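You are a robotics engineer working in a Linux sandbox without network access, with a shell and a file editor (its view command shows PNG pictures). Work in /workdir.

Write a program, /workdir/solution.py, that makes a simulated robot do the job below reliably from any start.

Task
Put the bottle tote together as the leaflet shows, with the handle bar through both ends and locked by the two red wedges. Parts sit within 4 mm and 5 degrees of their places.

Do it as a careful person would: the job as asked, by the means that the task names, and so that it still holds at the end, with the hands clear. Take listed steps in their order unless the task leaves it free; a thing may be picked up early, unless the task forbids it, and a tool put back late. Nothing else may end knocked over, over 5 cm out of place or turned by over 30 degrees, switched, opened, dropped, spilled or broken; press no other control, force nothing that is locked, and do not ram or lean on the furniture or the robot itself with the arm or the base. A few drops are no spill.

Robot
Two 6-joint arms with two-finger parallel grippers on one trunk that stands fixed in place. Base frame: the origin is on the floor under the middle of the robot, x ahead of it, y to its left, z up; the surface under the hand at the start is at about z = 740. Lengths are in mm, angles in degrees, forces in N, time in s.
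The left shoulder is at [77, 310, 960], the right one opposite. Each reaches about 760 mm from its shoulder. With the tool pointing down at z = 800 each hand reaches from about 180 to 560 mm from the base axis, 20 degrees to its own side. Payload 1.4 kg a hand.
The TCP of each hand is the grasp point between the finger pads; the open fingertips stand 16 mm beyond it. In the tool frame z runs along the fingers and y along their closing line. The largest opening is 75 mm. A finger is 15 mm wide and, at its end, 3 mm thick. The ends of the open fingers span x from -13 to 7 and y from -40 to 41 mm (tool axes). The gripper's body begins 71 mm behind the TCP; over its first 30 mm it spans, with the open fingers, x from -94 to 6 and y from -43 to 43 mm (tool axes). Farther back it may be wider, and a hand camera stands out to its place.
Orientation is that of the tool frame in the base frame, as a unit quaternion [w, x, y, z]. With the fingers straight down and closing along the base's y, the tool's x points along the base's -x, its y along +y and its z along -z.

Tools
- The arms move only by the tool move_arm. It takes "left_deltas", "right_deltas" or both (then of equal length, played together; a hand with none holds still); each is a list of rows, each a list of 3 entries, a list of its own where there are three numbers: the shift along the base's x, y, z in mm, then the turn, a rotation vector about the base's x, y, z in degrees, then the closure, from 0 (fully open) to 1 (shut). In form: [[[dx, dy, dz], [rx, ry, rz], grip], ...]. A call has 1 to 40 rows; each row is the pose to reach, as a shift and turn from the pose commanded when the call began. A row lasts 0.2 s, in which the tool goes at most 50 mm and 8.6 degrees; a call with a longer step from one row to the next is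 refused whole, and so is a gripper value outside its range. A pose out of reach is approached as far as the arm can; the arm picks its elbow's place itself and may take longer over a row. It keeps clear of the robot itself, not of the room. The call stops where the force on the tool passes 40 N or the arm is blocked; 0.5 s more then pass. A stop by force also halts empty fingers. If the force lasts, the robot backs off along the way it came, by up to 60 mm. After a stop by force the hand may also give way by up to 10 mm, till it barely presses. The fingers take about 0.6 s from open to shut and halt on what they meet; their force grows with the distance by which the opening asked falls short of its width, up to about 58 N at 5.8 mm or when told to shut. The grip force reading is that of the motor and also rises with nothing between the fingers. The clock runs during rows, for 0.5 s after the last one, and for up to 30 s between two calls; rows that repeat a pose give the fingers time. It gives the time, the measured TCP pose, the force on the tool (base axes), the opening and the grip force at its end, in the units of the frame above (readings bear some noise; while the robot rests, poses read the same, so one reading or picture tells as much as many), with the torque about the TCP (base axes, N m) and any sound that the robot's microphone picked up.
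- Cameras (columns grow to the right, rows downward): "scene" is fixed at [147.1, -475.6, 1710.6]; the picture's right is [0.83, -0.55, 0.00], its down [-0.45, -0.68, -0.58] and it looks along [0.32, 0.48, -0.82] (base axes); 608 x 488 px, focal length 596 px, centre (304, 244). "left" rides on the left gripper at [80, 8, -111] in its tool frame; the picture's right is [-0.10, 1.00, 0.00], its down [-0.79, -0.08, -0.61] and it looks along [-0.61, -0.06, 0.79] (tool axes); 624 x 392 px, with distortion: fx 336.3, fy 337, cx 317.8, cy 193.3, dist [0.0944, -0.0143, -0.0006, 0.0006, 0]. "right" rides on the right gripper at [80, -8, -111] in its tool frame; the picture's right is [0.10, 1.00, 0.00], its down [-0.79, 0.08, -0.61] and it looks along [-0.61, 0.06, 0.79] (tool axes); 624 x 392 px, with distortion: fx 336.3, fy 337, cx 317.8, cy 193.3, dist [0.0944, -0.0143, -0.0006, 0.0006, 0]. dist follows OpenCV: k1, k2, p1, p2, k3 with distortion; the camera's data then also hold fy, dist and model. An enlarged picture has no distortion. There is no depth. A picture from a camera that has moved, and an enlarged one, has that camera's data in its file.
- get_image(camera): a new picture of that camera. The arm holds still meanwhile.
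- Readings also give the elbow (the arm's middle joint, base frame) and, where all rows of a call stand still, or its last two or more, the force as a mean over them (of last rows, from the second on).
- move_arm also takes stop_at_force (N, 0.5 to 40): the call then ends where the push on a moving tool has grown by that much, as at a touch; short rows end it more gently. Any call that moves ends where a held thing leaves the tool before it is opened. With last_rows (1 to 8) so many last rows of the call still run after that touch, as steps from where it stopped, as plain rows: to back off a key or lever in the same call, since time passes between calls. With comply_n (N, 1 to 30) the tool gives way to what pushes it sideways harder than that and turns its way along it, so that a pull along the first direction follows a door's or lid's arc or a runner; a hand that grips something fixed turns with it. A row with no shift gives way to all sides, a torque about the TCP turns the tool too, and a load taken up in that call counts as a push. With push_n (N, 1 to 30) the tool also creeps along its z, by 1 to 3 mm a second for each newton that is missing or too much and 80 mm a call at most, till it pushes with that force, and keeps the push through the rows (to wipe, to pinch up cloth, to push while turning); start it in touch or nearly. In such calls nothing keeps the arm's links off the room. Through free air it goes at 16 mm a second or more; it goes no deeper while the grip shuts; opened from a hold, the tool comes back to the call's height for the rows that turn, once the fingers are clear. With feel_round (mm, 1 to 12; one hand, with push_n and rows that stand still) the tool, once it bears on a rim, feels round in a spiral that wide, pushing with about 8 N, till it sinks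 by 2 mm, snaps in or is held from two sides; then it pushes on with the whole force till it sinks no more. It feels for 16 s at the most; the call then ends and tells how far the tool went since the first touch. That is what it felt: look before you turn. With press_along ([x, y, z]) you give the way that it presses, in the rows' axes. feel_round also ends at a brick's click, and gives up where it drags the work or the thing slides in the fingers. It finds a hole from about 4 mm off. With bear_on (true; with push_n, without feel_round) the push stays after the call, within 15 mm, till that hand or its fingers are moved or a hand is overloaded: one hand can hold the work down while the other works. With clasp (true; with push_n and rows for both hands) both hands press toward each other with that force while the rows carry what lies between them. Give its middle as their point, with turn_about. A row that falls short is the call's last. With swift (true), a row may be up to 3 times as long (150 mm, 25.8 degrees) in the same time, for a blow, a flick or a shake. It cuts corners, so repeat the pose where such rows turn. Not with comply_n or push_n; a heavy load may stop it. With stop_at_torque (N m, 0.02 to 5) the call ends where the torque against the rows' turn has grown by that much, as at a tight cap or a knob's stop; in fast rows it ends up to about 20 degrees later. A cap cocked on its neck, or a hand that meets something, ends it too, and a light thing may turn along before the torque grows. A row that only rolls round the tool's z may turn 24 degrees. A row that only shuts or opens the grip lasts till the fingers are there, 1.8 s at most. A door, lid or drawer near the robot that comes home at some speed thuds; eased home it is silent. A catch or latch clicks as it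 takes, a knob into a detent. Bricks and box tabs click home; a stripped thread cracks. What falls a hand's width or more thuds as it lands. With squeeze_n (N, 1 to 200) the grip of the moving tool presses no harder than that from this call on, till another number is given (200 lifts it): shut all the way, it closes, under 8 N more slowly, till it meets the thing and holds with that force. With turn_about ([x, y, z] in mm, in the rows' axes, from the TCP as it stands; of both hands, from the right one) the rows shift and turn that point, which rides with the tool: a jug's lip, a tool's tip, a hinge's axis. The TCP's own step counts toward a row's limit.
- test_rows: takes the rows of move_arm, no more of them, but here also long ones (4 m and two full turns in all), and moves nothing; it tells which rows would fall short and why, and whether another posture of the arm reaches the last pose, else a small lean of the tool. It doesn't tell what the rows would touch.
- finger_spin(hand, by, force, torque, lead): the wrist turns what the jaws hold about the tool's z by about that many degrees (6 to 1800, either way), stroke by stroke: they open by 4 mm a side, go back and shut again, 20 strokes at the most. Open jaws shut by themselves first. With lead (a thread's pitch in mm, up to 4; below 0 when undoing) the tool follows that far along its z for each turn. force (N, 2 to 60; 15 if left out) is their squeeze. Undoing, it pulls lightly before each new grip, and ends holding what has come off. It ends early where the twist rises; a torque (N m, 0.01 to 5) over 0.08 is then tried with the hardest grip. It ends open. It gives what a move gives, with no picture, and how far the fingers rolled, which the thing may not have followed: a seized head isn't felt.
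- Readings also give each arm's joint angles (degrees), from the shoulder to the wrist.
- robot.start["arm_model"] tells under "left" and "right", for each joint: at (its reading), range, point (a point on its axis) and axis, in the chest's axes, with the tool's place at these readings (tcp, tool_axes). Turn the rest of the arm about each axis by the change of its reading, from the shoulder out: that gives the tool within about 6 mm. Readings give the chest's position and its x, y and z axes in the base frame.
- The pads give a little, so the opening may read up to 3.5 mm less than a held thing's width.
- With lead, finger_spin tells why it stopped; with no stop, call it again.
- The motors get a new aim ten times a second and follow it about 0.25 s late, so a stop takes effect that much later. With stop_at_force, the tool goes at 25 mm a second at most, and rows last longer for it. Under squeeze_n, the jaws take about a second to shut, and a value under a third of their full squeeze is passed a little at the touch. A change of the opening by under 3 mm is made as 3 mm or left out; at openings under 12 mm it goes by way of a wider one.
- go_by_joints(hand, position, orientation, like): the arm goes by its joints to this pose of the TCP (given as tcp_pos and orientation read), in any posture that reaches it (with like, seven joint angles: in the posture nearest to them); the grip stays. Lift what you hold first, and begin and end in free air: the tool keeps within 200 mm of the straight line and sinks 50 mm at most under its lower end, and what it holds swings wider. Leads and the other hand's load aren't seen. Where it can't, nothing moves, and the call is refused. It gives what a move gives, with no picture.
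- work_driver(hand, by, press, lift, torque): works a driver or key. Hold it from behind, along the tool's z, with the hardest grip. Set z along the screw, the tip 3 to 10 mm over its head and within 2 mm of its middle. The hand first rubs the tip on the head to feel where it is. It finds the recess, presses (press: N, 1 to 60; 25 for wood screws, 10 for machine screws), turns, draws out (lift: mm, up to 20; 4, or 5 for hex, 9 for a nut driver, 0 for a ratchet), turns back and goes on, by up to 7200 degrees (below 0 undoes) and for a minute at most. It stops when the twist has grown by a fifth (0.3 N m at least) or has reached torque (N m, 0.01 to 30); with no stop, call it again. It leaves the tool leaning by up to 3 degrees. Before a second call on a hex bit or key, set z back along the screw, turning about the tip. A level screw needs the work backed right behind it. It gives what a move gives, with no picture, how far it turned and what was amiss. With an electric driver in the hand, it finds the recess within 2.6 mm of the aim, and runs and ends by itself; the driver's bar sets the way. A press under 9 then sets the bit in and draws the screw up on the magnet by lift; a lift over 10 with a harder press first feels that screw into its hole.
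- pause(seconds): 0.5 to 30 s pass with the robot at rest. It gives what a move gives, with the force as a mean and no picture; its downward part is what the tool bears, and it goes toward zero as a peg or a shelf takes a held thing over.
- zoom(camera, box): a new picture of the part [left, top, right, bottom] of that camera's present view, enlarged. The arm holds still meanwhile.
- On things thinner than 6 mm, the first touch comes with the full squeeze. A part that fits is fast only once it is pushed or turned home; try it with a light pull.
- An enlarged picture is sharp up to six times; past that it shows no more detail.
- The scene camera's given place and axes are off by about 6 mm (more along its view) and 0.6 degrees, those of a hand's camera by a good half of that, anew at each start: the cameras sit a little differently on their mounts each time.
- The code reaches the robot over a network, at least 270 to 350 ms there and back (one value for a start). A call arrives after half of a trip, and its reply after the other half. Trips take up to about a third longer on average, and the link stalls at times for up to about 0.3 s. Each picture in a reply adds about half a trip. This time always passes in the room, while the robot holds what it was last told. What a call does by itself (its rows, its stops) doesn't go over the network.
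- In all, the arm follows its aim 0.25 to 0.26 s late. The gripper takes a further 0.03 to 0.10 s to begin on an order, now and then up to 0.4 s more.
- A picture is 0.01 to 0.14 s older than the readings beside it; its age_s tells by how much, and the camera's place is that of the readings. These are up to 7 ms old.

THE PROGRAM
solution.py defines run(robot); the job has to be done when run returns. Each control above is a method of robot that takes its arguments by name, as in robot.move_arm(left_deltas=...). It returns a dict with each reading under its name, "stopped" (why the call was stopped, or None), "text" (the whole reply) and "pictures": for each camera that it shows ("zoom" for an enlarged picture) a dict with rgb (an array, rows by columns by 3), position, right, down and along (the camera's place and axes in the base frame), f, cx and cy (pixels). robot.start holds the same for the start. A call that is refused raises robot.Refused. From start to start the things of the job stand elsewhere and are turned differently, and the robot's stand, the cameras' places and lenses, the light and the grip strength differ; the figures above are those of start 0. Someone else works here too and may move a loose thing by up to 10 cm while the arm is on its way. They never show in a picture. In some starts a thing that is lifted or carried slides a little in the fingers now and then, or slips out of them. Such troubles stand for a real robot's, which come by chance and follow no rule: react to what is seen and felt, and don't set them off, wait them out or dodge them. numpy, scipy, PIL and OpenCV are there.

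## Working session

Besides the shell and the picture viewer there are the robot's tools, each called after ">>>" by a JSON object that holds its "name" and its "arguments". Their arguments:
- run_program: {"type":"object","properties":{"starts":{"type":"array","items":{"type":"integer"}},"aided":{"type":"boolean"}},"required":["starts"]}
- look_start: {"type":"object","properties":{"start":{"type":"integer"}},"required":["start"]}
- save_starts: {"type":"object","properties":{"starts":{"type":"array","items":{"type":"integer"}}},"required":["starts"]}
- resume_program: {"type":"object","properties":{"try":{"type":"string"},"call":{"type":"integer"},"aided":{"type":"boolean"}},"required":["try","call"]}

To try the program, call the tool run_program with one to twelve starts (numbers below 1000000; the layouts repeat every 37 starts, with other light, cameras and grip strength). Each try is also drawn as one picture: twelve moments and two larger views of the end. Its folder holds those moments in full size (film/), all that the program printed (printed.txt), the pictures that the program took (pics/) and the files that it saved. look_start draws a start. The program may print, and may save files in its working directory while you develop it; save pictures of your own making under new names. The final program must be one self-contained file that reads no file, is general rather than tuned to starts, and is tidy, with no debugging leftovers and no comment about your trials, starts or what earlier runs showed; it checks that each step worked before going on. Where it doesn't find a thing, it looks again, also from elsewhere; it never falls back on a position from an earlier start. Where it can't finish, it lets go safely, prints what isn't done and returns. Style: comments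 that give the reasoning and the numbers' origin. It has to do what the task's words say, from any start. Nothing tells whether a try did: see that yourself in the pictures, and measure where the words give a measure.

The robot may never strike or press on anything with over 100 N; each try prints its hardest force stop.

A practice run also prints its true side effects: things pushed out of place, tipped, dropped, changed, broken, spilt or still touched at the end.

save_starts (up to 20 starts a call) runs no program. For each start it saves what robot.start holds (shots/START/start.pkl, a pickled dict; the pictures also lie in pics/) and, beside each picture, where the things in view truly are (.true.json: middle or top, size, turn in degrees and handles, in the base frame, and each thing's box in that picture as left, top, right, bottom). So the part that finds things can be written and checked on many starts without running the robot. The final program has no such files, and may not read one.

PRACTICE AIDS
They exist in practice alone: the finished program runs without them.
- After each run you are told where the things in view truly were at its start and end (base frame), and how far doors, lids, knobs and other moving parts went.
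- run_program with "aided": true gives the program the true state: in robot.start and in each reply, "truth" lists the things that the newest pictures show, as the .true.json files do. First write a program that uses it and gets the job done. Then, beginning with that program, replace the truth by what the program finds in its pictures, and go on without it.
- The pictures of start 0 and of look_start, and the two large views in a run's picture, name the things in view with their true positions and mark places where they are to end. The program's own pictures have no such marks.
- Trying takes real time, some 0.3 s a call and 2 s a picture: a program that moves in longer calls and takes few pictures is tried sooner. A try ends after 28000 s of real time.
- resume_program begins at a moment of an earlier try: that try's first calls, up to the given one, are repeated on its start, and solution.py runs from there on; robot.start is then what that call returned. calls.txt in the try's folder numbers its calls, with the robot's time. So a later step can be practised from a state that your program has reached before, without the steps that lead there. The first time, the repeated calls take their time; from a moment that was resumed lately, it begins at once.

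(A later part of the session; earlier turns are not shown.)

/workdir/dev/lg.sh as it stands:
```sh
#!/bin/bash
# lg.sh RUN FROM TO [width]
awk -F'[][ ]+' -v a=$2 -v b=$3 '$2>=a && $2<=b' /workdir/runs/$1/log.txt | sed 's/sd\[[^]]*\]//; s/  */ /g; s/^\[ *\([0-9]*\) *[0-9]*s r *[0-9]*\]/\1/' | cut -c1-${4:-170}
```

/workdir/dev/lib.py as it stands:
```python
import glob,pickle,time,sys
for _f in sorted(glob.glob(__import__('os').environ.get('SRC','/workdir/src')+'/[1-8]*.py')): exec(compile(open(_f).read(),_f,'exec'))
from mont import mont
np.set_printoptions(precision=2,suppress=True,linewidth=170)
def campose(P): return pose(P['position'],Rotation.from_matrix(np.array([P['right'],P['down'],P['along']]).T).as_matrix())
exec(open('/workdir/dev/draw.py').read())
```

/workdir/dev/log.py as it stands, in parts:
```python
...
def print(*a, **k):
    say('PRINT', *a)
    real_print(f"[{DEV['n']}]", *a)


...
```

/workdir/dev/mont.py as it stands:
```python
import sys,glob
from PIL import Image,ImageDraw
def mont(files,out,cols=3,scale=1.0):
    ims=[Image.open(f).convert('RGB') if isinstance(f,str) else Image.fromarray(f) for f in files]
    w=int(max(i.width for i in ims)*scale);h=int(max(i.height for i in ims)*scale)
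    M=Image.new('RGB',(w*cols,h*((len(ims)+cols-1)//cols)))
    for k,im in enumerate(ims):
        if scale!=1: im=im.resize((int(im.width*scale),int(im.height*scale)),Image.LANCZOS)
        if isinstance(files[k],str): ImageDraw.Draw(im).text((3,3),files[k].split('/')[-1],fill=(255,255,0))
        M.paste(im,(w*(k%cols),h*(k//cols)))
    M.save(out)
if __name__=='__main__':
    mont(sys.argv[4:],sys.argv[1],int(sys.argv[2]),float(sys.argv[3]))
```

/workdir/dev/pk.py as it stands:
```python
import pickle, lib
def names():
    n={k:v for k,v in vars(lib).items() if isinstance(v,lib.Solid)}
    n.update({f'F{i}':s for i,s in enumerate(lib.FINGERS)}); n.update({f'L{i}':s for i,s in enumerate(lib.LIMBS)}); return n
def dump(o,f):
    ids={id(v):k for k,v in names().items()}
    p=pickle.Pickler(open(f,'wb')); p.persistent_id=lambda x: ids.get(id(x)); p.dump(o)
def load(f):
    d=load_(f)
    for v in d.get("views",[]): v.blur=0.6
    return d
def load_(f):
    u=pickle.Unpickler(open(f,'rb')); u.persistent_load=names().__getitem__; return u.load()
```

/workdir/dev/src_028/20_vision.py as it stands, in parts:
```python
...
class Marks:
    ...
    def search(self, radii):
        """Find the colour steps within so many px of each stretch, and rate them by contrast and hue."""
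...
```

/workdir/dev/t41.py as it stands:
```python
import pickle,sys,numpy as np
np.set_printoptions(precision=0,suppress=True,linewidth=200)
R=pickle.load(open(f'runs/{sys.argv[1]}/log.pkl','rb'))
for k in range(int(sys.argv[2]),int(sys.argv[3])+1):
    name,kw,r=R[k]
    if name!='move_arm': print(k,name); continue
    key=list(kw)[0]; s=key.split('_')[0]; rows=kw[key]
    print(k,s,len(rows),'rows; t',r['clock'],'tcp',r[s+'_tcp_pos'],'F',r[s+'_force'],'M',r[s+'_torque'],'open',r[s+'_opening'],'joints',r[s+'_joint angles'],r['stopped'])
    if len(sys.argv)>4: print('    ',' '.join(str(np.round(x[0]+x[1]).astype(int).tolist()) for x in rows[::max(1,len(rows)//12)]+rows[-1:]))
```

>>> {"name": "run_program", "arguments": {"starts": [57,58,59,60,61,62,63,64,65,66,67,68]}}

```text
start 57: the program ran to its end; ended at 1341 s after 498 calls; force stops 0; side effects: none; picture: runs/029_start57/film.png
truly, at the start (base frame, mm): tote end middle [460.0, 320.0, 849.0], turned 0.0 degrees; tote end middle [460.0, 255.0, 849.0], turned 0.0 degrees; long divider middle [505.0, -280.0, 793.0], turned -90.0 degrees; short divider middle [450.0, 190.0, 789.0], turned 0.0 degrees; side rail middle [395.0, -280.0, 775.0], turned -90.0 degrees; side rail middle [450.0, -280.0, 775.0], turned -90.0 degrees; handle bar middle [640.0, -280.0, 778.0], turned -90.0 degrees; tusk wedge middle [405.0, 385.0, 790.0], turned 0.0 degrees; tusk wedge middle [475.0, 385.0, 790.0], turned 0.0 degrees; tote floor middle [475.0, 0.0, 764.0], turned -90.0 degrees; tote board middle [520.0, 0.0, 764.0], turned -90.0 degrees
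truly, at the end (base frame, mm): tote end middle [476.0, -94.0, 859.0], turned 0.0 degrees; tote end middle [476.0, 94.0, 859.0], turned 0.0 degrees; long divider middle [476.0, 0.0, 803.0], turned -90.0 degrees; short divider middle [476.0, 1.0, 807.0], turned 0.0 degrees; side rail middle [408.0, 0.0, 833.0], turned -90.0 degrees; side rail middle [544.0, 0.0, 833.0], turned -90.0 degrees; handle bar middle [476.0, 1.0, 926.0], turned -90.0 degrees; tusk wedge middle [477.0, 107.0, 939.0], turned -1.0 degrees; tusk wedge middle [477.0, -107.0, 939.0], turned -1.0 degrees
[60] the far end has slid in the fingers

start 58: the program ran to its end; ended at 1368 s after 502 calls; force stops 0; side effects: none; picture: runs/029_start58/film.png
truly, at the start (base frame, mm): tote end middle [460.0, 320.0, 849.0], turned 0.0 degrees; tote end middle [460.0, 255.0, 849.0], turned 0.0 degrees; long divider middle [505.0, -280.0, 793.0], turned -90.0 degrees; short divider middle [450.0, 190.0, 789.0], turned 0.0 degrees; side rail middle [395.0, -280.0, 775.0], turned -90.0 degrees; side rail middle [450.0, -280.0, 775.0], turned -90.0 degrees; handle bar middle [640.0, -280.0, 778.0], turned -90.0 degrees; tusk wedge middle [405.0, 385.0, 790.0], turned 0.0 degrees; tusk wedge middle [475.0, 385.0, 790.0], turned 0.0 degrees; tote floor middle [475.0, 0.0, 764.0], turned -90.0 degrees; tote board middle [520.0, 0.0, 764.0], turned -90.0 degrees
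truly, at the end (base frame, mm): tote end middle [476.0, 94.0, 859.0], turned 0.0 degrees; tote end middle [475.0, -93.0, 859.0], turned 0.0 degrees; long divider middle [475.0, 1.0, 803.0], turned -90.0 degrees; short divider middle [476.0, 1.0, 807.0], turned 0.0 degrees; side rail middle [543.0, 1.0, 833.0], turned -90.0 degrees; side rail middle [408.0, 1.0, 833.0], turned -90.0 degrees; handle bar middle [476.0, 0.0, 926.0], turned -90.0 degrees; tusk wedge middle [477.0, 107.0, 939.0], turned -1.0 degrees; tusk wedge middle [475.0, -107.0, 939.0], turned -1.0 degrees

start 59: the program ran to its end; ended at 1773 s after 604 calls; force stops 0; side effects: none; picture: runs/029_start59/film.png
truly, at the start (base frame, mm): tote end middle [460.0, 370.0, 849.0], turned 0.0 degrees; tote end middle [460.0, 305.0, 849.0], turned 0.0 degrees; long divider middle [505.0, -230.0, 793.0], turned -90.0 degrees; short divider middle [450.0, 240.0, 789.0], turned 0.0 degrees; side rail middle [395.0, -230.0, 775.0], turned -90.0 degrees; side rail middle [450.0, -230.0, 775.0], turned -90.0 degrees; handle bar middle [640.0, -230.0, 778.0], turned -90.0 degrees; tusk wedge middle [405.0, 435.0, 790.0], turned 0.0 degrees; tusk wedge middle [475.0, 435.0, 790.0], turned 0.0 degrees; tote floor middle [475.0, 50.0, 764.0], turned -90.0 degrees; tote board middle [520.0, 50.0, 764.0], turned -90.0 degrees
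truly, at the end (base frame, mm): tote end middle [475.0, -44.0, 859.0], turned 0.0 degrees; tote end middle [476.0, 144.0, 859.0], turned 0.0 degrees; long divider middle [476.0, 51.0, 803.0], turned -90.0 degrees; short divider middle [475.0, 50.0, 807.0], turned 0.0 degrees; side rail middle [543.0, 50.0, 833.0], turned -90.0 degrees; side rail middle [408.0, 50.0, 833.0], turned -90.0 degrees; handle bar middle [476.0, 50.0, 926.0], turned -90.0 degrees; tusk wedge middle [475.0, -58.0, 939.0], turned -2.0 degrees; tusk wedge middle [477.0, 157.0, 939.0], turned -180.0 degrees
[387] the part slipped out of the fingers
[450] there is no grasp that gets the wedge to its place

start 60: the program ran to its end; ended at 1334 s after 501 calls; force stops 0; side effects: none; picture: runs/029_start60/film.png
truly, at the start (base frame, mm): tote end middle [460.0, 370.0, 849.0], turned 0.0 degrees; tote end middle [460.0, 305.0, 849.0], turned 0.0 degrees; long divider middle [505.0, -230.0, 793.0], turned -90.0 degrees; short divider middle [450.0, 240.0, 789.0], turned 0.0 degrees; side rail middle [395.0, -230.0, 775.0], turned -90.0 degrees; side rail middle [450.0, -230.0, 775.0], turned -90.0 degrees; handle bar middle [640.0, -230.0, 778.0], turned -90.0 degrees; tusk wedge middle [405.0, 435.0, 790.0], turned 0.0 degrees; tusk wedge middle [475.0, 435.0, 790.0], turned 0.0 degrees; tote floor middle [475.0, 50.0, 764.0], turned -90.0 degrees; tote board middle [520.0, 50.0, 764.0], turned -90.0 degrees
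truly, at the end (base frame, mm): tote end middle [476.0, -44.0, 859.0], turned 0.0 degrees; tote end middle [476.0, 144.0, 859.0], turned 0.0 degrees; long divider middle [476.0, 51.0, 803.0], turned 90.0 degrees; short divider middle [476.0, 50.0, 807.0], turned 0.0 degrees; side rail middle [544.0, 50.0, 833.0], turned -90.0 degrees; side rail middle [408.0, 50.0, 833.0], turned -90.0 degrees; handle bar middle [476.0, 50.0, 926.0], turned -90.0 degrees; tusk wedge middle [477.0, 157.0, 939.0], turned 1.0 degrees; tusk wedge middle [476.0, -57.0, 939.0], turned -1.0 degrees
[108] the long divider has moved
[127] the long divider has slid in the fingers

start 61: the program ran to its end; ended at 1557 s after 550 calls; force stops 0; side effects: none; picture: runs/029_start61/film.png
truly, at the start (base frame, mm): tote end middle [460.0, 320.0, 849.0], turned 0.0 degrees; tote end middle [460.0, 255.0, 849.0], turned 0.0 degrees; long divider middle [505.0, -280.0, 793.0], turned -90.0 degrees; short divider middle [450.0, 190.0, 789.0], turned 0.0 degrees; side rail middle [395.0, -280.0, 775.0], turned -90.0 degrees; side rail middle [450.0, -280.0, 775.0], turned -90.0 degrees; handle bar middle [640.0, -280.0, 778.0], turned -90.0 degrees; tusk wedge middle [405.0, 385.0, 790.0], turned 0.0 degrees; tusk wedge middle [475.0, 385.0, 790.0], turned 0.0 degrees
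truly, at the end (base frame, mm): tote end middle [475.0, 94.0, 859.0], turned 0.0 degrees; tote end middle [475.0, -95.0, 859.0], turned 0.0 degrees; long divider middle [475.0, -1.0, 803.0], turned -90.0 degrees; short divider middle [476.0, -1.0, 807.0], turned 0.0 degrees; side rail middle [543.0, 0.0, 833.0], turned -90.0 degrees; side rail middle [407.0, -1.0, 833.0], turned -90.0 degrees; handle bar middle [475.0, -1.0, 926.0], turned -90.0 degrees; tusk wedge middle [476.0, 106.0, 939.0], turned -1.0 degrees; tusk wedge middle [475.0, -108.0, 939.0], turned -1.0 degrees
[249] the part slipped out of the fingers

start 62: the program ran to its end; ended at 1241 s after 458 calls; force stops 0; side effects: none; picture: runs/029_start62/film.png
truly, at the start (base frame, mm): tote end middle [460.0, 320.0, 849.0], turned 0.0 degrees; tote end middle [460.0, 255.0, 849.0], turned 0.0 degrees; long divider middle [505.0, -280.0, 793.0], turned -90.0 degrees; short divider middle [450.0, 190.0, 789.0], turned 0.0 degrees; side rail middle [395.0, -280.0, 775.0], turned -90.0 degrees; side rail middle [450.0, -280.0, 775.0], turned -90.0 degrees; handle bar middle [640.0, -280.0, 778.0], turned -90.0 degrees; tusk wedge middle [405.0, 385.0, 790.0], turned 0.0 degrees; tusk wedge middle [475.0, 385.0, 790.0], turned 0.0 degrees
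truly, at the end (base frame, mm): tote end middle [476.0, 94.0, 859.0], turned 0.0 degrees; tote end middle [476.0, -94.0, 859.0], turned 0.0 degrees; long divider middle [476.0, 1.0, 803.0], turned -90.0 degrees; short divider middle [476.0, 0.0, 807.0], turned 0.0 degrees; side rail middle [408.0, 0.0, 833.0], turned -90.0 degrees; side rail middle [544.0, 0.0, 833.0], turned -90.0 degrees; handle bar middle [477.0, 0.0, 926.0], turned -90.0 degrees; tusk wedge middle [477.0, 106.0, 939.0], turned 0.0 degrees; tusk wedge middle [477.0, -107.0, 939.0], turned -1.0 degrees

start 63: the program ran to its end; ended at 1411 s after 556 calls; force stops 0; side effects: none; picture: runs/029_start63/film.png
truly, at the start (base frame, mm): tote end middle [460.0, 370.0, 849.0], turned 0.0 degrees; tote end middle [460.0, 305.0, 849.0], turned 0.0 degrees; long divider middle [505.0, -230.0, 793.0], turned -90.0 degrees; short divider middle [450.0, 240.0, 789.0], turned 0.0 degrees; side rail middle [395.0, -230.0, 775.0], turned -90.0 degrees; side rail middle [450.0, -230.0, 775.0], turned -90.0 degrees; handle bar middle [640.0, -230.0, 778.0], turned -90.0 degrees; tusk wedge middle [405.0, 435.0, 790.0], turned 0.0 degrees; tusk wedge middle [475.0, 435.0, 790.0], turned 0.0 degrees; tote floor middle [475.0, 50.0, 764.0], turned -90.0 degrees; tote board middle [520.0, 50.0, 764.0], turned -90.0 degrees
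truly, at the end (base frame, mm): tote end middle [475.0, -44.0, 859.0], turned 0.0 degrees; tote end middle [476.0, 144.0, 859.0], turned 0.0 degrees; long divider middle [475.0, 51.0, 803.0], turned -90.0 degrees; short divider middle [476.0, 51.0, 807.0], turned 0.0 degrees; side rail middle [543.0, 50.0, 833.0], turned -90.0 degrees; side rail middle [408.0, 50.0, 833.0], turned -90.0 degrees; handle bar middle [476.0, 50.0, 926.0], turned -90.0 degrees; tusk wedge middle [477.0, 157.0, 939.0], turned 0.0 degrees; tusk wedge middle [476.0, -57.0, 939.0], turned 0.0 degrees
[221] the rail 1 has slid in the fingers
[396] the bar has slid in the fingers

start 64: the program ran to its end; ended at 1236 s after 465 calls; force stops 0; side effects: none; picture: runs/029_start64/film.png
truly, at the start (base frame, mm): tote end middle [460.0, 320.0, 849.0], turned 0.0 degrees; tote end middle [460.0, 255.0, 849.0], turned 0.0 degrees; long divider middle [505.0, -280.0, 793.0], turned -90.0 degrees; short divider middle [450.0, 190.0, 789.0], turned 0.0 degrees; side rail middle [395.0, -280.0, 775.0], turned -90.0 degrees; side rail middle [549.0, -322.0, 775.0], turned 90.0 degrees; handle bar middle [640.0, -280.0, 778.0], turned -90.0 degrees; tusk wedge middle [405.0, 385.0, 790.0], turned 0.0 degrees; tusk wedge middle [475.0, 385.0, 790.0], turned 0.0 degrees; tote floor middle [475.0, 0.0, 764.0], turned -90.0 degrees; tote board middle [520.0, 0.0, 764.0], turned -90.0 degrees
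truly, at the end (base frame, mm): tote end middle [476.0, 93.0, 859.0], turned 0.0 degrees; tote end middle [475.0, -94.0, 859.0], turned 0.0 degrees; long divider middle [475.0, 0.0, 803.0], turned -90.0 degrees; short divider middle [476.0, 0.0, 807.0], turned 0.0 degrees; side rail middle [407.0, 0.0, 833.0], turned -90.0 degrees; side rail middle [544.0, -1.0, 833.0], turned -90.0 degrees; handle bar middle [475.0, 1.0, 926.0], turned -90.0 degrees; tusk wedge middle [476.0, 108.0, 939.0], turned -1.0 degrees; tusk wedge middle [475.0, -107.0, 939.0], turned -2.0 degrees

start 65: the program ran to its end; ended at 1351 s after 473 calls; force stops 0; side effects: none; picture: runs/029_start65/film.png
truly, at the start (base frame, mm): tote end middle [460.0, 320.0, 849.0], turned 0.0 degrees; tote end middle [460.0, 255.0, 849.0], turned 0.0 degrees; long divider middle [505.0, -280.0, 793.0], turned -90.0 degrees; short divider middle [450.0, 190.0, 789.0], turned 0.0 degrees; side rail middle [588.0, -314.0, 775.0], turned 101.0 degrees; side rail middle [450.0, -280.0, 775.0], turned -90.0 degrees; handle bar middle [640.0, -280.0, 778.0], turned -90.0 degrees; tusk wedge middle [405.0, 385.0, 790.0], turned 0.0 degrees; tusk wedge middle [475.0, 385.0, 790.0], turned 0.0 degrees
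truly, at the end (base frame, mm): tote end middle [475.0, 94.0, 859.0], turned 0.0 degrees; tote end middle [474.0, -94.0, 859.0], turned 0.0 degrees; long divider middle [475.0, 0.0, 803.0], turned -90.0 degrees; short divider middle [475.0, 0.0, 807.0], turned 0.0 degrees; side rail middle [406.0, 0.0, 833.0], turned -90.0 degrees; side rail middle [542.0, 0.0, 833.0], turned -90.0 degrees; handle bar middle [475.0, 0.0, 926.0], turned -90.0 degrees; tusk wedge middle [476.0, 107.0, 939.0], turned 0.0 degrees; tusk wedge middle [475.0, -107.0, 939.0], turned -1.0 degrees
[216] the rail 2 has slid in the fingers

start 66: the program ran to its end; ended at 1368 s after 487 calls; force stops 0; side effects: none; picture: runs/029_start66/film.png
truly, at the start (base frame, mm): tote end middle [460.0, 320.0, 849.0], turned 0.0 degrees; tote end middle [460.0, 255.0, 849.0], turned 0.0 degrees; long divider middle [505.0, -280.0, 793.0], turned -90.0 degrees; short divider middle [450.0, 190.0, 789.0], turned 0.0 degrees; side rail middle [395.0, -280.0, 775.0], turned -90.0 degrees; side rail middle [450.0, -280.0, 775.0], turned -90.0 degrees; handle bar middle [640.0, -280.0, 778.0], turned -90.0 degrees; tusk wedge middle [405.0, 385.0, 790.0], turned 0.0 degrees; tusk wedge middle [475.0, 385.0, 790.0], turned 0.0 degrees
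truly, at the end (base frame, mm): tote end middle [476.0, 95.0, 859.0], turned 0.0 degrees; tote end middle [475.0, -94.0, 859.0], turned 0.0 degrees; long divider middle [476.0, 1.0, 803.0], turned -90.0 degrees; short divider middle [475.0, 1.0, 807.0], turned 0.0 degrees; side rail middle [407.0, 0.0, 833.0], turned -90.0 degrees; side rail middle [543.0, 0.0, 833.0], turned -90.0 degrees; handle bar middle [475.0, 0.0, 926.0], turned -91.0 degrees; tusk wedge middle [477.0, 107.0, 939.0], turned 0.0 degrees; tusk wedge middle [474.0, -107.0, 939.0], turned -1.0 degrees

start 67: the program ran to its end; ended at 1963 s after 658 calls; force stops 0; side effects: none; picture: runs/029_start67/film.png
truly, at the start (base frame, mm): tote end middle [460.0, 370.0, 849.0], turned 0.0 degrees; tote end middle [460.0, 305.0, 849.0], turned 0.0 degrees; long divider middle [505.0, -230.0, 793.0], turned -90.0 degrees; short divider middle [450.0, 240.0, 789.0], turned 0.0 degrees; side rail middle [395.0, -230.0, 775.0], turned -90.0 degrees; side rail middle [451.0, -269.0, 775.0], turned -90.0 degrees; handle bar middle [640.0, -230.0, 778.0], turned -90.0 degrees; tusk wedge middle [405.0, 435.0, 790.0], turned 0.0 degrees; tusk wedge middle [475.0, 435.0, 790.0], turned 0.0 degrees
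truly, at the end (base frame, mm): tote end middle [476.0, -45.0, 859.0], turned 0.0 degrees; tote end middle [476.0, 144.0, 859.0], turned 0.0 degrees; long divider middle [475.0, 49.0, 803.0], turned -90.0 degrees; short divider middle [475.0, 49.0, 807.0], turned 0.0 degrees; side rail middle [544.0, 50.0, 833.0], turned -90.0 degrees; side rail middle [408.0, 50.0, 833.0], turned 90.0 degrees; handle bar middle [476.0, 49.0, 926.0], turned -90.0 degrees; tusk wedge middle [477.0, 155.0, 939.0], turned 0.0 degrees; tusk wedge middle [476.0, -58.0, 939.0], turned -1.0 degrees
[178] the short divider has slid in the fingers
[183] there is no grasp that gets the short divider to its place
[201] the left arm can't reach there
[202] there is no grasp that gets the long divider to its place
[208] there is no grasp that gets the long divider to its place
[215] there is no grasp that gets the long divider to its place
[222] there is no grasp that gets the long divider to its place
[229] there is no grasp that gets the long divider to its place
[236] there is no grasp that gets the long divider to its place
[339] the rail 1 has slid in the fingers
[363] the rail 1 has slid in the fingers

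start 68: the program ran to its end; ended at 1235 s after 486 calls; force stops 0; side effects: none; picture: runs/029_start68/film.png
truly, at the start (base frame, mm): tote end middle [510.0, 320.0, 849.0], turned 0.0 degrees; tote end middle [510.0, 255.0, 849.0], turned 0.0 degrees; long divider middle [555.0, -280.0, 793.0], turned -90.0 degrees; short divider middle [500.0, 190.0, 789.0], turned 0.0 degrees; side rail middle [445.0, -280.0, 775.0], turned -90.0 degrees; side rail middle [500.0, -280.0, 775.0], turned -90.0 degrees; handle bar middle [690.0, -280.0, 778.0], turned -90.0 degrees; tusk wedge middle [455.0, 385.0, 790.0], turned 0.0 degrees; tusk wedge middle [525.0, 385.0, 790.0], turned 0.0 degrees; tote floor middle [525.0, 0.0, 764.0], turned -90.0 degrees; tote board middle [570.0, 0.0, 764.0], turned -90.0 degrees
truly, at the end (base frame, mm): tote end middle [525.0, 94.0, 859.0], turned 0.0 degrees; tote end middle [525.0, -94.0, 859.0], turned 0.0 degrees; long divider middle [525.0, -1.0, 803.0], turned 90.0 degrees; short divider middle [526.0, -1.0, 807.0], turned 0.0 degrees; side rail middle [594.0, 0.0, 833.0], turned -90.0 degrees; side rail middle [457.0, 0.0, 833.0], turned -90.0 degrees; handle bar middle [526.0, 0.0, 926.0], turned 90.0 degrees; tusk wedge middle [526.0, 106.0, 939.0], turned -1.0 degrees; tusk wedge middle [525.0, -107.0, 939.0], turned 0.0 degrees
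```

```bash
cd /workdir; dev/lg.sh 029_start67 150 275 175 | grep -v advance | head -80
```

```text
151 gripped 7.3 of 8.0 lag [ 0. -0.1 0.1 0.1 0. -0. ]
154 look l:158/0.93 s:164/0.94 | short divider 41/0.93 w0.80 [-24.6 189.7 67.7] yaw 0.2 up [ 0.7 -0.1] 
154 lifted short divider bottom 32.9
154 short divider PUT left short divider cost 2.2 act 0.0 at [28. -0. 48.] z [0.35, -0.0, -0.94] x [-0.9 0. -0.4] open 24 back 60.0
157 watcher [-174.7 -149.5 402.8]
161 look l:238/0.94 r:358/0.90 | short divider 91/0.91 w0.59 [ 0. 2.1 137.8] yaw 0.1 up [-0.7 0.2] 
161 left 86.6 astray 2.2 mates [ 0.3 -0.1 48. ] [ 0.2 -0.1]
165 look l:253/0.96 r:145/0.95 | short divider 71/0.92 w0.70 [ -0.8 -0.7 122.8] yaw 0.1 up [0.3 0.1] 
165 left 71.1 astray 1.3 mates [ 0.2 -0.1 48. ] [ 0.4 -0.3]
169 look l:253/0.94 r:133/0.95 | short divider 64/0.83 w0.43 [ -0.6 0.4 109.1] yaw -0.3 up [ 0.2 -0.2] 
169 left 57.2 astray 1.1 mates [ 0.1 -0.1 47.9] [ 0.4 -0.3]
173 look l:264/0.97 r:130/0.98 | short divider 65/0.93 w0.68 [ 0.8 -0.8 92.2] yaw -0.4 up [-0.1 -0.1] 
173 left 40.3 astray 0.9 mates [ 0. -0.1 47.9] [ 0.3 -0.2]
177 look l:306/0.92 r:111/0.93 | short divider 86/0.74 w0.18 [-25.6 -0.8 80.6] yaw 0.1 up [ 0.5 -0.2] 
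178 PRINT the short divider has slid in the fingers
180 watcher [-135.2 -236.3 263.9]
183 FOLLOWED long divider [ 6.3 -0.7 47.9] yaw -89.8 up [ 8.6 -0.3] 
183 look l:82/0.92 r:306/0.90 | short divider 73/0.92 w0.64 [ 25.2 -0.8 139.3] yaw -0.4 up [-0.5 -0. ] 
183 PRINT there is no grasp that gets the short divider to its place
193 look r:126/0.88
197 look l:52/0.93
198 spot short divider True 3 [-193.4 -80. 19.6] yaw -45.1 up [0.2 0. ] 
198 long divider TAKE left long divider cost 5.0 act 0.0 at [-52. 0. 81.] z [0.0, 0.0, -1.0] x [-1. 0. -0.] open 30 back 30.0
201 look l:145/0.92 s:46/0.90 | long divider 28/0.97 w0.81 [ 5.3 -1. 48.2] yaw -89.9 up [10.1 -0.2] 
201 PRINT the left arm can't reach there
202 PRINT there is no grasp that gets the long divider to its place
204 look l:193/0.75
207 look r:210/0.82
208 spot long divider True 3 [ 5.6 -1. 48.1] yaw -90.1 up [ 9.9 -0.1] 
208 PRINT there is no grasp that gets the long divider to its place
211 look l:113/0.69
214 look r:149/0.68
215 spot long divider True 3 [ 6.2 -1. 47.4] yaw -89.9 up [ 9.9 -0. ] 
215 PRINT there is no grasp that gets the long divider to its place
218 look l:237/0.88
221 look r:161/0.74
222 spot long divider True 3 [ 5.5 -1.2 47.9] yaw -90.0 up [10. -0.] 
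222 PRINT there is no grasp that gets the long divider to its place
225 look l:220/0.80
228 look r:218/0.83
229 spot long divider True 3 [ 5.6 -1. 48.1] yaw -90.5 up [9.6 0.2] 
229 PRINT there is no grasp that gets the long divider to its place
232 look l:112/0.84
235 look r:150/0.69
236 spot long divider True 3 [ 5.6 -1.1 47.9] yaw -90.1 up [10.1 0.1] 
236 PRINT there is no grasp that gets the long divider to its place
240 look l:167/0.83
243 look r:211/0.80
244 spot long divider True 3 [ 7.1 -0.9 47.7] yaw -90.0 up [ 7.8 -0.2] 
244 long divider TAKE left long divider cost 11.3 act 0.0 at [-44. 0. 83.] z [0.17, 0.0, -0.98] x [-1. 0. -0.2] open 30 back 30.0
248 look l:151/0.93 s:78/0.96 | long divider 39/1.00 w1.00 [ 5.8 -1.2 47.6] yaw -90.1 up [9.8 0.1] 
253 gripped 7.0 of 8.0 lag [ 0. -0. 0.1 0.5 0. 0. ]
253 lifted long divider bottom 12.1
253 long divider PUT left long divider cost 8.4 act 0.0 at [-44. 0. 83.] z [0.17, -0.0, -0.98] x [-1. -0. -0.2] open 24 back 60.0
254 watcher [-275.9 -232.4 217.8]
258 look l:102/0.88 r:308/0.70 s:204/0.91 | long divider 67/0.96 w0.88 [ 5.4 -1.4 48. ] yaw -90.1 up [9.5 0.2] 
258 left 1.6 astray 1.3 mates [ 0.6 93.7 103.5] [0.1 0.1] [ 0.6 -94.4 103.5] [ 0. -0.1]
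262 look l:70/0.89 r:172/0.61 s:183/0.89 | long divider 44/0.98 w0.84 [ 0.2 0.5 48.2] yaw -89.9 up [-0.2 -0. ] 
262 left 0.3 astray 0.7 mates [ 0.5 93.6 103.4] [ 0. -0.2] [ 0.6 -94.4 103.5] [-0. -0.2]
269 look l:290/0.88 r:192/0.64 s:231/0.92 | long divider 88/1.00 w1.00 [ 0.3 0.3 48.2] yaw -89.7 up [-0.7 -0.1] 
269 short divider TAKE left short divider cost 1.8 act 0.0 at [19. 0. 69.] z [0.34, 0.0, -0.94] x [-0.9 0. -0.3] open 30 back 60.0
272 look l:149/0.63 | short divider 18/0.90 w0.75 [-193.2 -79.9 19.2] yaw -45.1 up [ 0.2 -0.3] 
```

```bash
cd /workdir && dev/lg.sh 029_start67 173 183 175 | grep advance; python3 dev/mont.py /tmp/m3.png 1 0.8 runs/029_start67/L173.jpg runs/029_start67/L177.jpg runs/029_start67/L183.jpg; python3 dev/t41.py 029_start67 173 180 | cut -c1-220
```

```text
174 advance [36 28] -> left 27.1 astray 0.3
178 advance [88] -> left 89.6 astray 2.8
173 zoom
174 left 9 rows; t 481.9 tcp [502.1, 38.7, 855.5] F [-0.6, 1.1, -0.1] M [0.02, -0.01, -0.02] open 7.3 joints [32.0, 48.4, 0.0, 64.6, 46.9, 102.1, 30.5] None
175 zoom
176 get_image
177 zoom
178 left 17 rows; t 497.8 tcp [526.8, 37.7, 916.3] F [-3.1, 2.8, -0.9] M [0.01, -0.02, -0.02] open 7.3 joints [30.6, 54.7, 0.0, 39.4, 64.8, 101.4, 28.7] None
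179 zoom
180 right 19 rows; t 504.3 tcp [389.6, -77.2, 968.1] F [-1.0, -0.7, 0.4] M [-0.02, 0.01, -0.01] open 74.5 joints [34.1, -0.7, 0.0, 116.1, 23.8, 79.9, -42.5] None
```

View /tmp/m3.png

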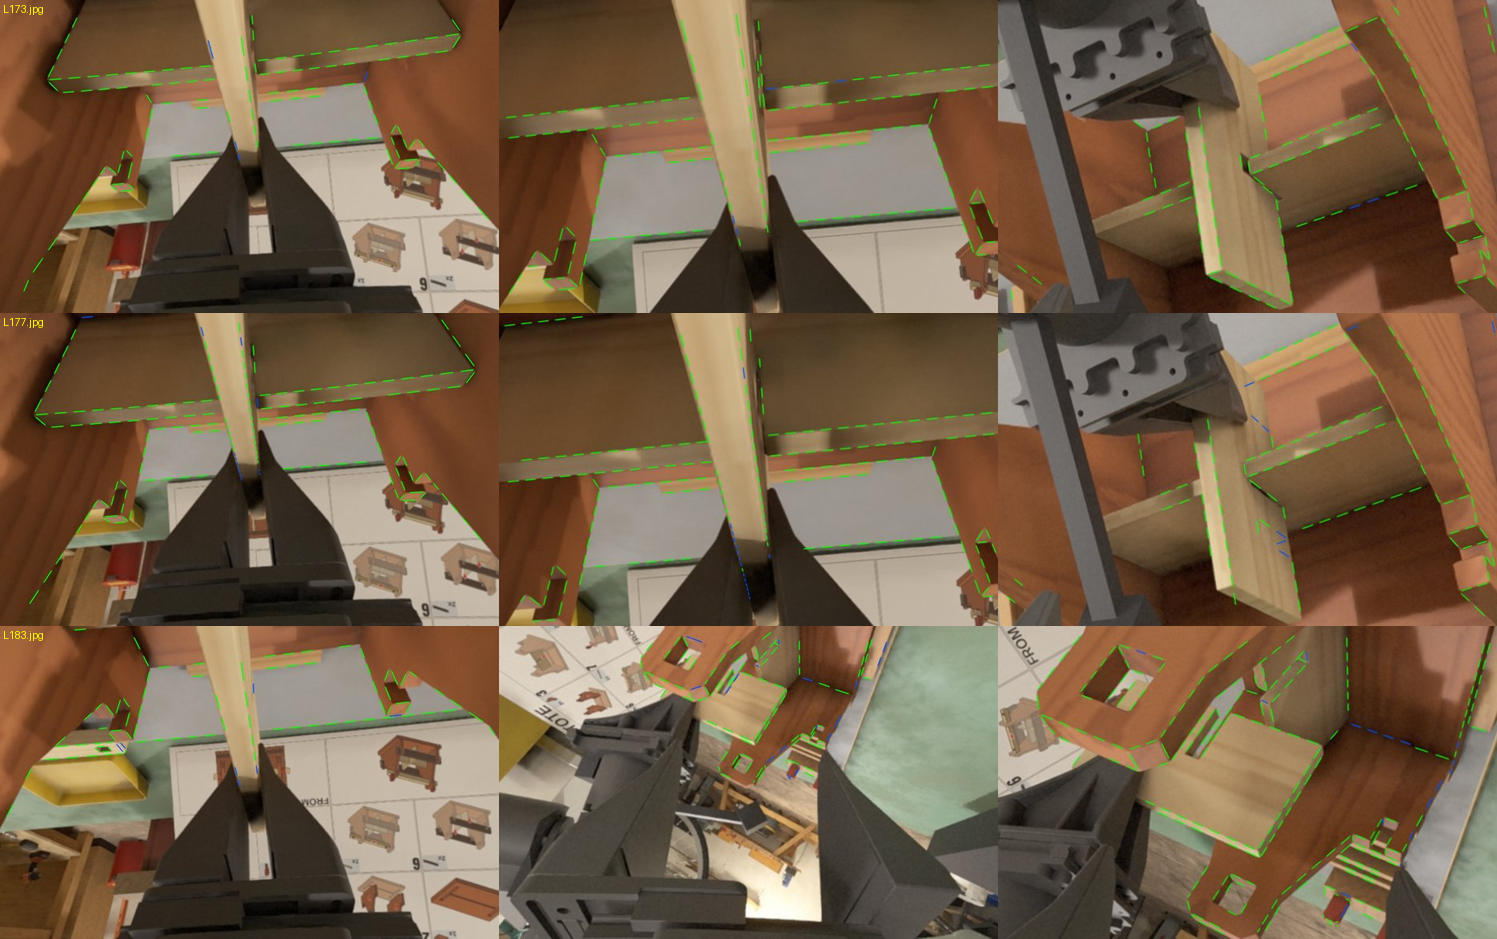

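```bash
cd /workdir && cat dev/t59.py; cat dev/t56.py; cat dev/t57.py dev/t58.py; ls -la dev/*.pkl /tmp/*.pkl 2>/dev/null | head
```

```text
"""Replays a try with its own solution.py and prints the attempts of the seek at a call: t59.py RUN CALL"""
import sys,os,types,glob,pickle
run_,at=sys.argv[1],int(sys.argv[2])
lib=types.ModuleType('lib'); sys.modules['lib']=lib; lib.__dict__.update(glob=glob,pickle=pickle,sys=sys)
exec(compile(open(f'/workdir/runs/{run_}/solution.py').read(),'sol','exec'),lib.__dict__)
from replay import *
R=Replay('/workdir/runs/'+run_,at+1); os.makedirs('/tmp/rp'+run_,exist_ok=True); os.chdir('/tmp/rp'+run_); DEV['draw']=False
o=lib.seek; O=lib.Fit
def seek(part,spread,views,bodies,loose=None,thorough=False):
    class F(O):
        def __init__(s,*a,**k):
            O.__init__(s,*a,**k); real_print(' ',s.support([part])[0],s.sought([part]),'all',s.support(),'w%.2f'%s.weakest(part)[1],part.centre,np.degrees(part.T[:3,2]),flush=True)
    if R.k==at: lib.Fit=F; real_print({f.side:np.sqrt(np.diag(c)) for f,c in (loose or {}).items()})
    try: return o(part,spread,views,bodies,loose,thorough)
    finally: lib.Fit=O
lib.seek=seek
try: lib.run(R)
except Done: pass
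"""Replays a try with its own solution.py and stores the inputs of every seek from call FROM: t56.py RUN FROM TO"""
import sys,os,types,glob,pickle
run_,lo,stop=sys.argv[1],int(sys.argv[2]),int(sys.argv[3])
lib=types.ModuleType('lib'); sys.modules['lib']=lib; lib.__dict__.update(glob=glob,pickle=pickle,sys=sys)
exec(compile(open(f'/workdir/runs/{run_}/solution.py').read(),'sol','exec'),lib.__dict__)
from replay import *
import pk
R=Replay('/workdir/runs/'+run_,stop); os.makedirs('/tmp/seeks',exist_ok=True); os.makedirs('/tmp/rp'+run_,exist_ok=True); os.chdir('/tmp/rp'+run_); DEV['draw']=False
o=lib.seek
def seek(part,spread,views,bodies,loose=None,thorough=False):
    before=part.T; r=o(part,spread,views,bodies,loose,thorough)
    if R.k>=lo:
        vs=[v.frozen() for v in views]
        for v,w in zip(vs,views): v.picture=None; v.blur=max(w.blur,0.3)
        pk.dump(dict(views=vs,bodies=[Body(b.name,b.solid,b.T) for b in bodies if b is not part],solid=part.solid,before=before,after=part.T,
                     spread=spread,support=r.support([part]),truth=truth_of(part,DEV['assembly'])),f'/tmp/seeks/{run_}_{R.k}.pk')
        real_print(R.k,part.name,[v.camera.name for v in views],r.support([part]),r.score,before[2,2],part.T[2,2],flush=True)
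    return r
lib.seek=seek
try: lib.run(R)
except Done: pass
"""Scores of a stored seek's result and of the same pose flipped."""
from lib import *
import pk
for f in sorted(glob.glob(f'/tmp/seeks/{sys.argv[1]}.pk')):
    d=pk.load(f); part=Body('p',d['solid'],d['after']); out=[]
    for roll in (0,180):
        T=d['after']; part.T=moved(T,np.r_[0,0,0,roll*T[:3,0]],apply(T,part.pivot))
        fit=Fit(d['views'],d['bodies']+[part],{part:doubt(1.5,1)},[part]); n,s=fit.support([part])
        out.append('z%+.0f %d/%d w%.2f score %d'%(part.T[2,2],n,fit.sought([part]),fit.weakest(part)[1],2*n-fit.sought([part])))
    print(f[11:],*out,sep=' | ')
"""Prints each attempt of a stored seek."""
from lib import *
import pk
d=pk.load(f'/tmp/seeks/{sys.argv[1]}.pk'); part=Body('p',d['solid'],d['before'])
print('before',part.centre,part.T[:3,2],np.sqrt(np.diag(d['spread'])))
O=Fit
class Fit(O):
    def __init__(s,*a,**k):
        O.__init__(s,*a,**k); print(' ',s.support([part])[0],s.sought([part]),'w%.2f'%s.weakest(part)[1],part.centre,np.degrees(part.T[:3,2]))
import lib; lib.Fit=Fit
for k in range(1):
    part.T=d['before']; print('try'); seek(part,d['spread'],d['views'],d['bodies']+[part],None,True); print('=>',part.T[2,2])
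-rw-r--r-- 1 agent agent  10202667 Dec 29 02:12 /tmp/S.pkl
-rw-r--r-- 1 agent agent     46524 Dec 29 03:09 /tmp/cam_014_start0.pkl
-rw-r--r-- 1 agent agent  38389280 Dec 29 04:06 /tmp/e1.pkl
-rw-r--r-- 1 agent agent  67786843 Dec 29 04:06 /tmp/e2.pkl
-rw-r--r-- 1 agent agent     21724 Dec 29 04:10 /tmp/f1.pkl
-rw-r--r-- 1 agent agent     37463 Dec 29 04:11 /tmp/f2.pkl
-rw-r--r-- 1 agent agent  10042933 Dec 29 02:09 /tmp/v.pkl
-rw-r--r-- 1 agent agent   3087056 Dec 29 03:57 /tmp/v3.pkl
-rw-r--r-- 1 agent agent  10044595 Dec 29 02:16 /tmp/views_1.pkl
-rw-r--r-- 1 agent agent  10044615 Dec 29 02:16 /tmp/views_11.pkl
```

```bash
cd /workdir && python3 - <<'E'
import glob,re
n=0;out=[]
for f in sorted(glob.glob('runs/02[1-9]_start*/log.txt')):
    prev=None;look=None
    for l in open(f):
        m=re.search(r'advance.*left (-?[\d.]+) astray ([\d.]+)',l)
        if m: prev=tuple(map(float,m.groups())); continue
        if ' look ' in l: look=l
        m=re.search(r'^\[ *(\d+).*\]\s+left (-?[\d.]+) astray ([\d.]+)',l)
        if m and prev:
            n+=1; a,b=float(m[2])-prev[0],float(m[3])-prev[1]
            if abs(a)>5 or b>4.5: out.append((f.split('/')[1],m[1],round(a,1),round(b,1),prev[0],re.search(r'\| (.*? w[\d.]+)',look)[1],(re.search(r'ERR \[.*?\]',look) or [''])[0]))
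        if 'PUT' in l or m: prev=None
print(n,len(out))
for o in out: print(*o)
E
```

```text
1981 22
022_start74 247 -7.7 -1.6 18.6 far end 106/0.86 w0.45 ERR [-1.7 -0.4  2.2]
022_start74 783 -5.2 0.0 15.4 far end 99/0.85 w0.64 ERR [-0.9 -0.1  0.6]
022_start93 412 -8.3 -0.9 6.1 bar 104/0.93 w0.45 ERR [-0.2  0.5 -0.6]
023_start74 616 3.4 6.0 66.7 bar 131/0.96 w0.64 ERR [ 7.4 18.3  0.1]
024_start116 572 5.2 0.2 2.5 bar 127/0.86 w0.43 ERR [-0.1  0.3  0.4]
024_start124 212 0.3 5.1 37.6 short divider 124/0.98 w0.82 ERR [ 0.2 -0.4 -0.5]
027_start24 358 7.6 -0.2 221.5 bar 68/0.87 w0.74 
027_start24 367 -6.9 0.3 170.6 bar 38/0.78 w0.45 
028_start24 346 5.5 0.0 220.5 bar 67/0.87 w0.72 ERR [ 0.   4.2 -0.8]
028_start24 351 5.8 0.4 219.8 bar 71/0.87 w0.72 ERR [ 0.1 10.7 -0.3]
028_start24 361 -10.2 0.5 170.7 bar 45/0.79 w0.36 ERR [0.6 1.5 0.3]
028_start28 323 -5.9 0.6 171.9 bar 122/0.91 w0.32 ERR [ 0.3  0.2 -1.7]
028_start28 386 10.0 1.0 0.2 bar 131/0.87 w0.26 ERR [ -0.  -13.3  -0.7]
028_start28 390 -17.7 -0.7 0.8 bar 126/0.89 w0.32 ERR [-0.3  1.5 -0.4]
029_start57 264 0.4 12.3 5.7 rail 2 84/0.92 w0.32 
029_start58 339 6.4 0.8 34.1 bar 124/0.93 w0.36 
029_start59 341 5.2 -0.3 32.1 bar 136/0.94 w0.69 
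029_start63 436 7.0 -0.3 32.8 bar 101/0.87 w0.36 
029_start63 440 -6.5 0.3 32.3 bar 109/0.97 w0.81 
029_start65 365 -11.5 0.3 -0.7 bar 78/0.95 w0.71 
029_start65 368 10.8 1.2 1.1 bar 81/0.98 w0.89 
029_start67 532 -5.7 -1.0 168.6 bar 195/0.92 w0.59 
```

```bash
cd /workdir/dev && cat replay.py | head -40; (OMP_NUM_THREADS=1 timeout 550 python3 t59.py 029_start67 177 2>&1 | tail -32) & (OMP_NUM_THREADS=1 timeout 550 python3 t59.py 028_start28 386 2>&1 | tail -32 > /tmp/b.txt) ; wait; echo; cat /tmp/b.txt
```

```text
"""Replays a recorded try offline: from replay import *; R=Replay('runs/010_start0')"""
from lib import *
import os
from PIL import Image
class Done(BaseException): pass
class Replay:
    class Refused(Exception): pass
    def __init__(self,folder,stop=10**9):
        self.log=pickle.load(open(folder+'/log.pkl','rb')); self.k=0; self.stop=stop
        self.files=[f for f in sorted(glob.glob(folder+'/pics/*.png'),key=lambda f:int(os.path.basename(f).split('_')[0])) if not os.path.basename(f).startswith('000')]
        self.start=self.log[0][2]; self.p=0
        for p in self.start['pictures'].values(): p['rgb']=cv2.imdecode(p['rgb'],1)
    def __getattr__(self,name):
        def call(**kw):
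            self.k+=1
            if self.k>self.stop or self.k>=len(self.log): raise Done()
            n,k0,r=self.log[self.k]
            if n!=name: print('DIVERGED',self.k,n,name); raise Done()
            r=dict(r); r['pictures']={c:dict(p) for c,p in r['pictures'].items()}
            for p in r['pictures'].values():
                p['rgb']=np.array(Image.open(self.files[self.p]).convert('RGB')); self.p+=1
            return r
        return call
def use_log():
    g=sys.modules['lib'].__dict__
    exec(open('/workdir/dev/log.py').read(),g); g['DEV']['draw']=False
    return g
{'left': array([0.3, 0.7, 0.3, 0.2, 0.1, 0.2]), 'right': array([0.7, 0.6, 1.1, 0.1, 0.1, 0.1])}
  53 69 all (388, np.float64(0.941747572815534)) w0.20 [ 0.3 -0.3 79.5] [ 0.3 -0.2 57.3]
  53 68 all (388, np.float64(0.9440389294403893)) w0.21 [ 0.2 -0.2 79.5] [ 0.4 -0.2 57.3]
  53 66 all (388, np.float64(0.9463414634146341)) w0.27 [ 0.2 -0.2 79.4] [ 0.6 -0.2 57.3]
  54 68 all (389, np.float64(0.9464720194647201)) w0.19 [ 0.2 -0.2 79.5] [ 0.5 -0.2 57.3]
  55 68 all (390, np.float64(0.948905109489051)) w0.21 [ 0.2 -0.2 79.5] [ 0.5 -0.2 57.3]
  67 93 all (402, np.float64(0.9220183486238532)) w0.18 [-0.   0.2 78.8] [ -2.2   0.2 -57.3]
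  55 72 all (388, np.float64(0.9371980676328503)) w0.37 [ 0.2 -0.3 79.6] [ 0.3 -0.2 57.3]
  51 72 all (383, np.float64(0.9296116504854369)) w0.32 [ 0.6 -0.1 79.3] [ 0.  -0.2 57.3]
  48 67 all (381, np.float64(0.9292682926829269)) w0.29 [-5.1 -0.3 79.7] [-0.6 -0.1 57.3]
  42 71 all (377, np.float64(0.908433734939759)) w0.17 [15.2 -0.  79. ] [ 0.8 -0.2 57.3]
  55 86 all (391, np.float64(0.9050925925925926)) w0.18 [-12.2  -0.3  79.7] [-0.  -0.2 57.3]
  34 58 all (368, np.float64(0.9154228855721394)) w0.16 [22.9 -0.3 79.6] [-0.8 -0.2 57.3]
  82 115 all (420, np.float64(0.9090909090909091)) w0.16 [-20.8  -0.6  80.6] [ 0.6 -0.1 57.3]
  32 58 all (367, np.float64(0.9061728395061729)) w0.19 [28.3 -0.2 79.3] [-0.  -0.1 57.3]
  85 118 all (422, np.float64(0.9114470842332614)) w0.18 [-25.7  -0.7  80.7] [ 0.5 -0.1 57.3]
  30 54 all (365, np.float64(0.9102244389027432)) w0.23 [38.4 -0.2 79.7] [-0.1  0.7 57.3]
  81 112 all (417, np.float64(0.9164835164835164)) w0.23 [-36.2  -0.6  80.7] [ 0.4 -0.1 57.3]
  64 105 all (403, np.float64(0.8876651982378855)) w0.37 [-22.7  -0.2  79.4] [-4.8 -0.1 57.1]
  79 108 all (411, np.float64(0.9092920353982301)) w0.18 [-29.5  -0.3  79.7] [ 3.4 -0.2 57.2]
  36 96 all (361, np.float64(0.8260869565217391)) w0.15 [-18.8  -2.2  82.8] [-12.3   0.9  56. ]
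  44 104 all (367, np.float64(0.8378995433789954)) w0.09 [-32.8   0.1  78.9] [11.9  0.3 56. ]
  33 92 all (362, np.float64(0.836027713625866)) w0.14 [-14.7  -2.1  81.9] [-18.2   2.5  54.3]
  43 107 all (362, np.float64(0.8134831460674158)) w0.18 [-37.4   1.9  74.9] [19.1  1.8 54. ]
[178] the short divider has slid in the fingers

[197] the right arm can't reach there
[327] (injected at left 120)
[333] there is no grasp that gets the handle bar to its place
{'right': array([0.4, 0.7, 0.5, 0.2, 0.1, 0.1]), 'left': array([0.4, 0.7, 0.6, 0.1, 0.1, 0.1])}
  129 157 all (569, np.float64(0.7606951871657754)) w0.29 [  0.2   5.8 170.9] [ 0.3  0.4 57.3]
  130 157 all (571, np.float64(0.7643908969210174)) w0.30 [  0.2   5.9 170.9] [ 0.4  0.4 57.3]
  131 157 all (572, np.float64(0.7657295850066934)) w0.30 [  0.2   5.8 170.9] [ 0.4  0.4 57.3]
  131 158 all (569, np.float64(0.7617135207496654)) w0.38 [  0.2   5.4 170.9] [ 0.4  0.6 57.3]
  130 155 all (572, np.float64(0.7667560321715817)) w0.31 [  0.2   5.8 170.9] [ 0.4  0.4 57.3]
  85 142 all (520, np.float64(0.7074829931972789)) w0.23 [  1.    4.4 171.2] [-57.2   0.7   2.6]
  67 140 all (484, np.float64(0.6612021857923497)) w0.22 [ -0.9   5.5 174.5] [-26.8   1.1  50.6]
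  67 159 all (463, np.float64(0.6333789329685362)) w0.08 [ -5.5   6.8 167.7] [25.5  0.4 51.3]
  133 161 all (572, np.float64(0.7596281540504648)) w0.28 [  0.2   5.9 170.9] [ 0.1  0.4 57.3]
  131 157 all (562, np.float64(0.756393001345895)) w0.27 [  0.2   6.2 170.9] [ 0.7  0.5 57.3]
  125 151 all (560, np.float64(0.7567567567567568)) w0.38 [  0.2   4.4 170.9] [ 0.4  0.5 57.3]
  127 146 all (566, np.float64(0.7638326585695007)) w0.29 [  0.3  11.7 170.8] [ 0.3  0.5 57.3]
  130 153 all (563, np.float64(0.7587601078167115)) w0.21 [  0.1  -5.3 171. ] [ 0.3  0.4 57.3]
  119 142 all (558, np.float64(0.7581521739130435)) w0.17 [  0.3  18.3 170.9] [ 0.4  0.4 57.3]
  119 143 all (545, np.float64(0.747599451303155)) w0.42 [ -0. -19. 171.] [ 0.4  0.5 57.3]
  107 123 all (550, np.float64(0.7596685082872928)) w0.13 [  0.4  27.4 170.7] [ 0.4  0.6 57.3]
  123 143 all (553, np.float64(0.7575342465753425)) w0.42 [ -0.  -19.4 171. ] [ 0.4  0.4 57.3]
  105 118 all (549, np.float64(0.7614424410540915)) w0.48 [  0.5  33.6 170.8] [ 0.3  0.6 57.3]
  119 135 all (544, np.float64(0.7566063977746871)) w0.37 [ -0.1 -30.5 171.1] [ 0.4  0.3 57.3]
  109 127 all (552, np.float64(0.7582417582417582)) w0.34 [  0.6  43.4 170.6] [ 0.3  0.5 57.3]
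  128 152 all (563, np.float64(0.7587601078167115)) w0.39 [  0.2   4.5 170.9] [ 0.4  0.6 57.3]
  126 146 all (565, np.float64(0.7635135135135135)) w0.27 [  0.3  11.6 170.8] [ 0.3  0.4 57.3]
  131 148 all (559, np.float64(0.7605442176870748)) w0.24 [  0.1  -6.8 170.9] [ 0.4  0.9 57.3]
  123 144 all (564, np.float64(0.7631935047361299)) w0.28 [  0.3  16.2 170.9] [ 0.3  0.2 57.3]
  120 145 all (547, np.float64(0.7503429355281207)) w0.27 [  0.1  -9.4 170.9] [ 0.6  1.  57.3]
  109 132 all (554, np.float64(0.7589041095890411)) w0.32 [  0.3  21.6 171.4] [-0.  -0.1 57.3]
```

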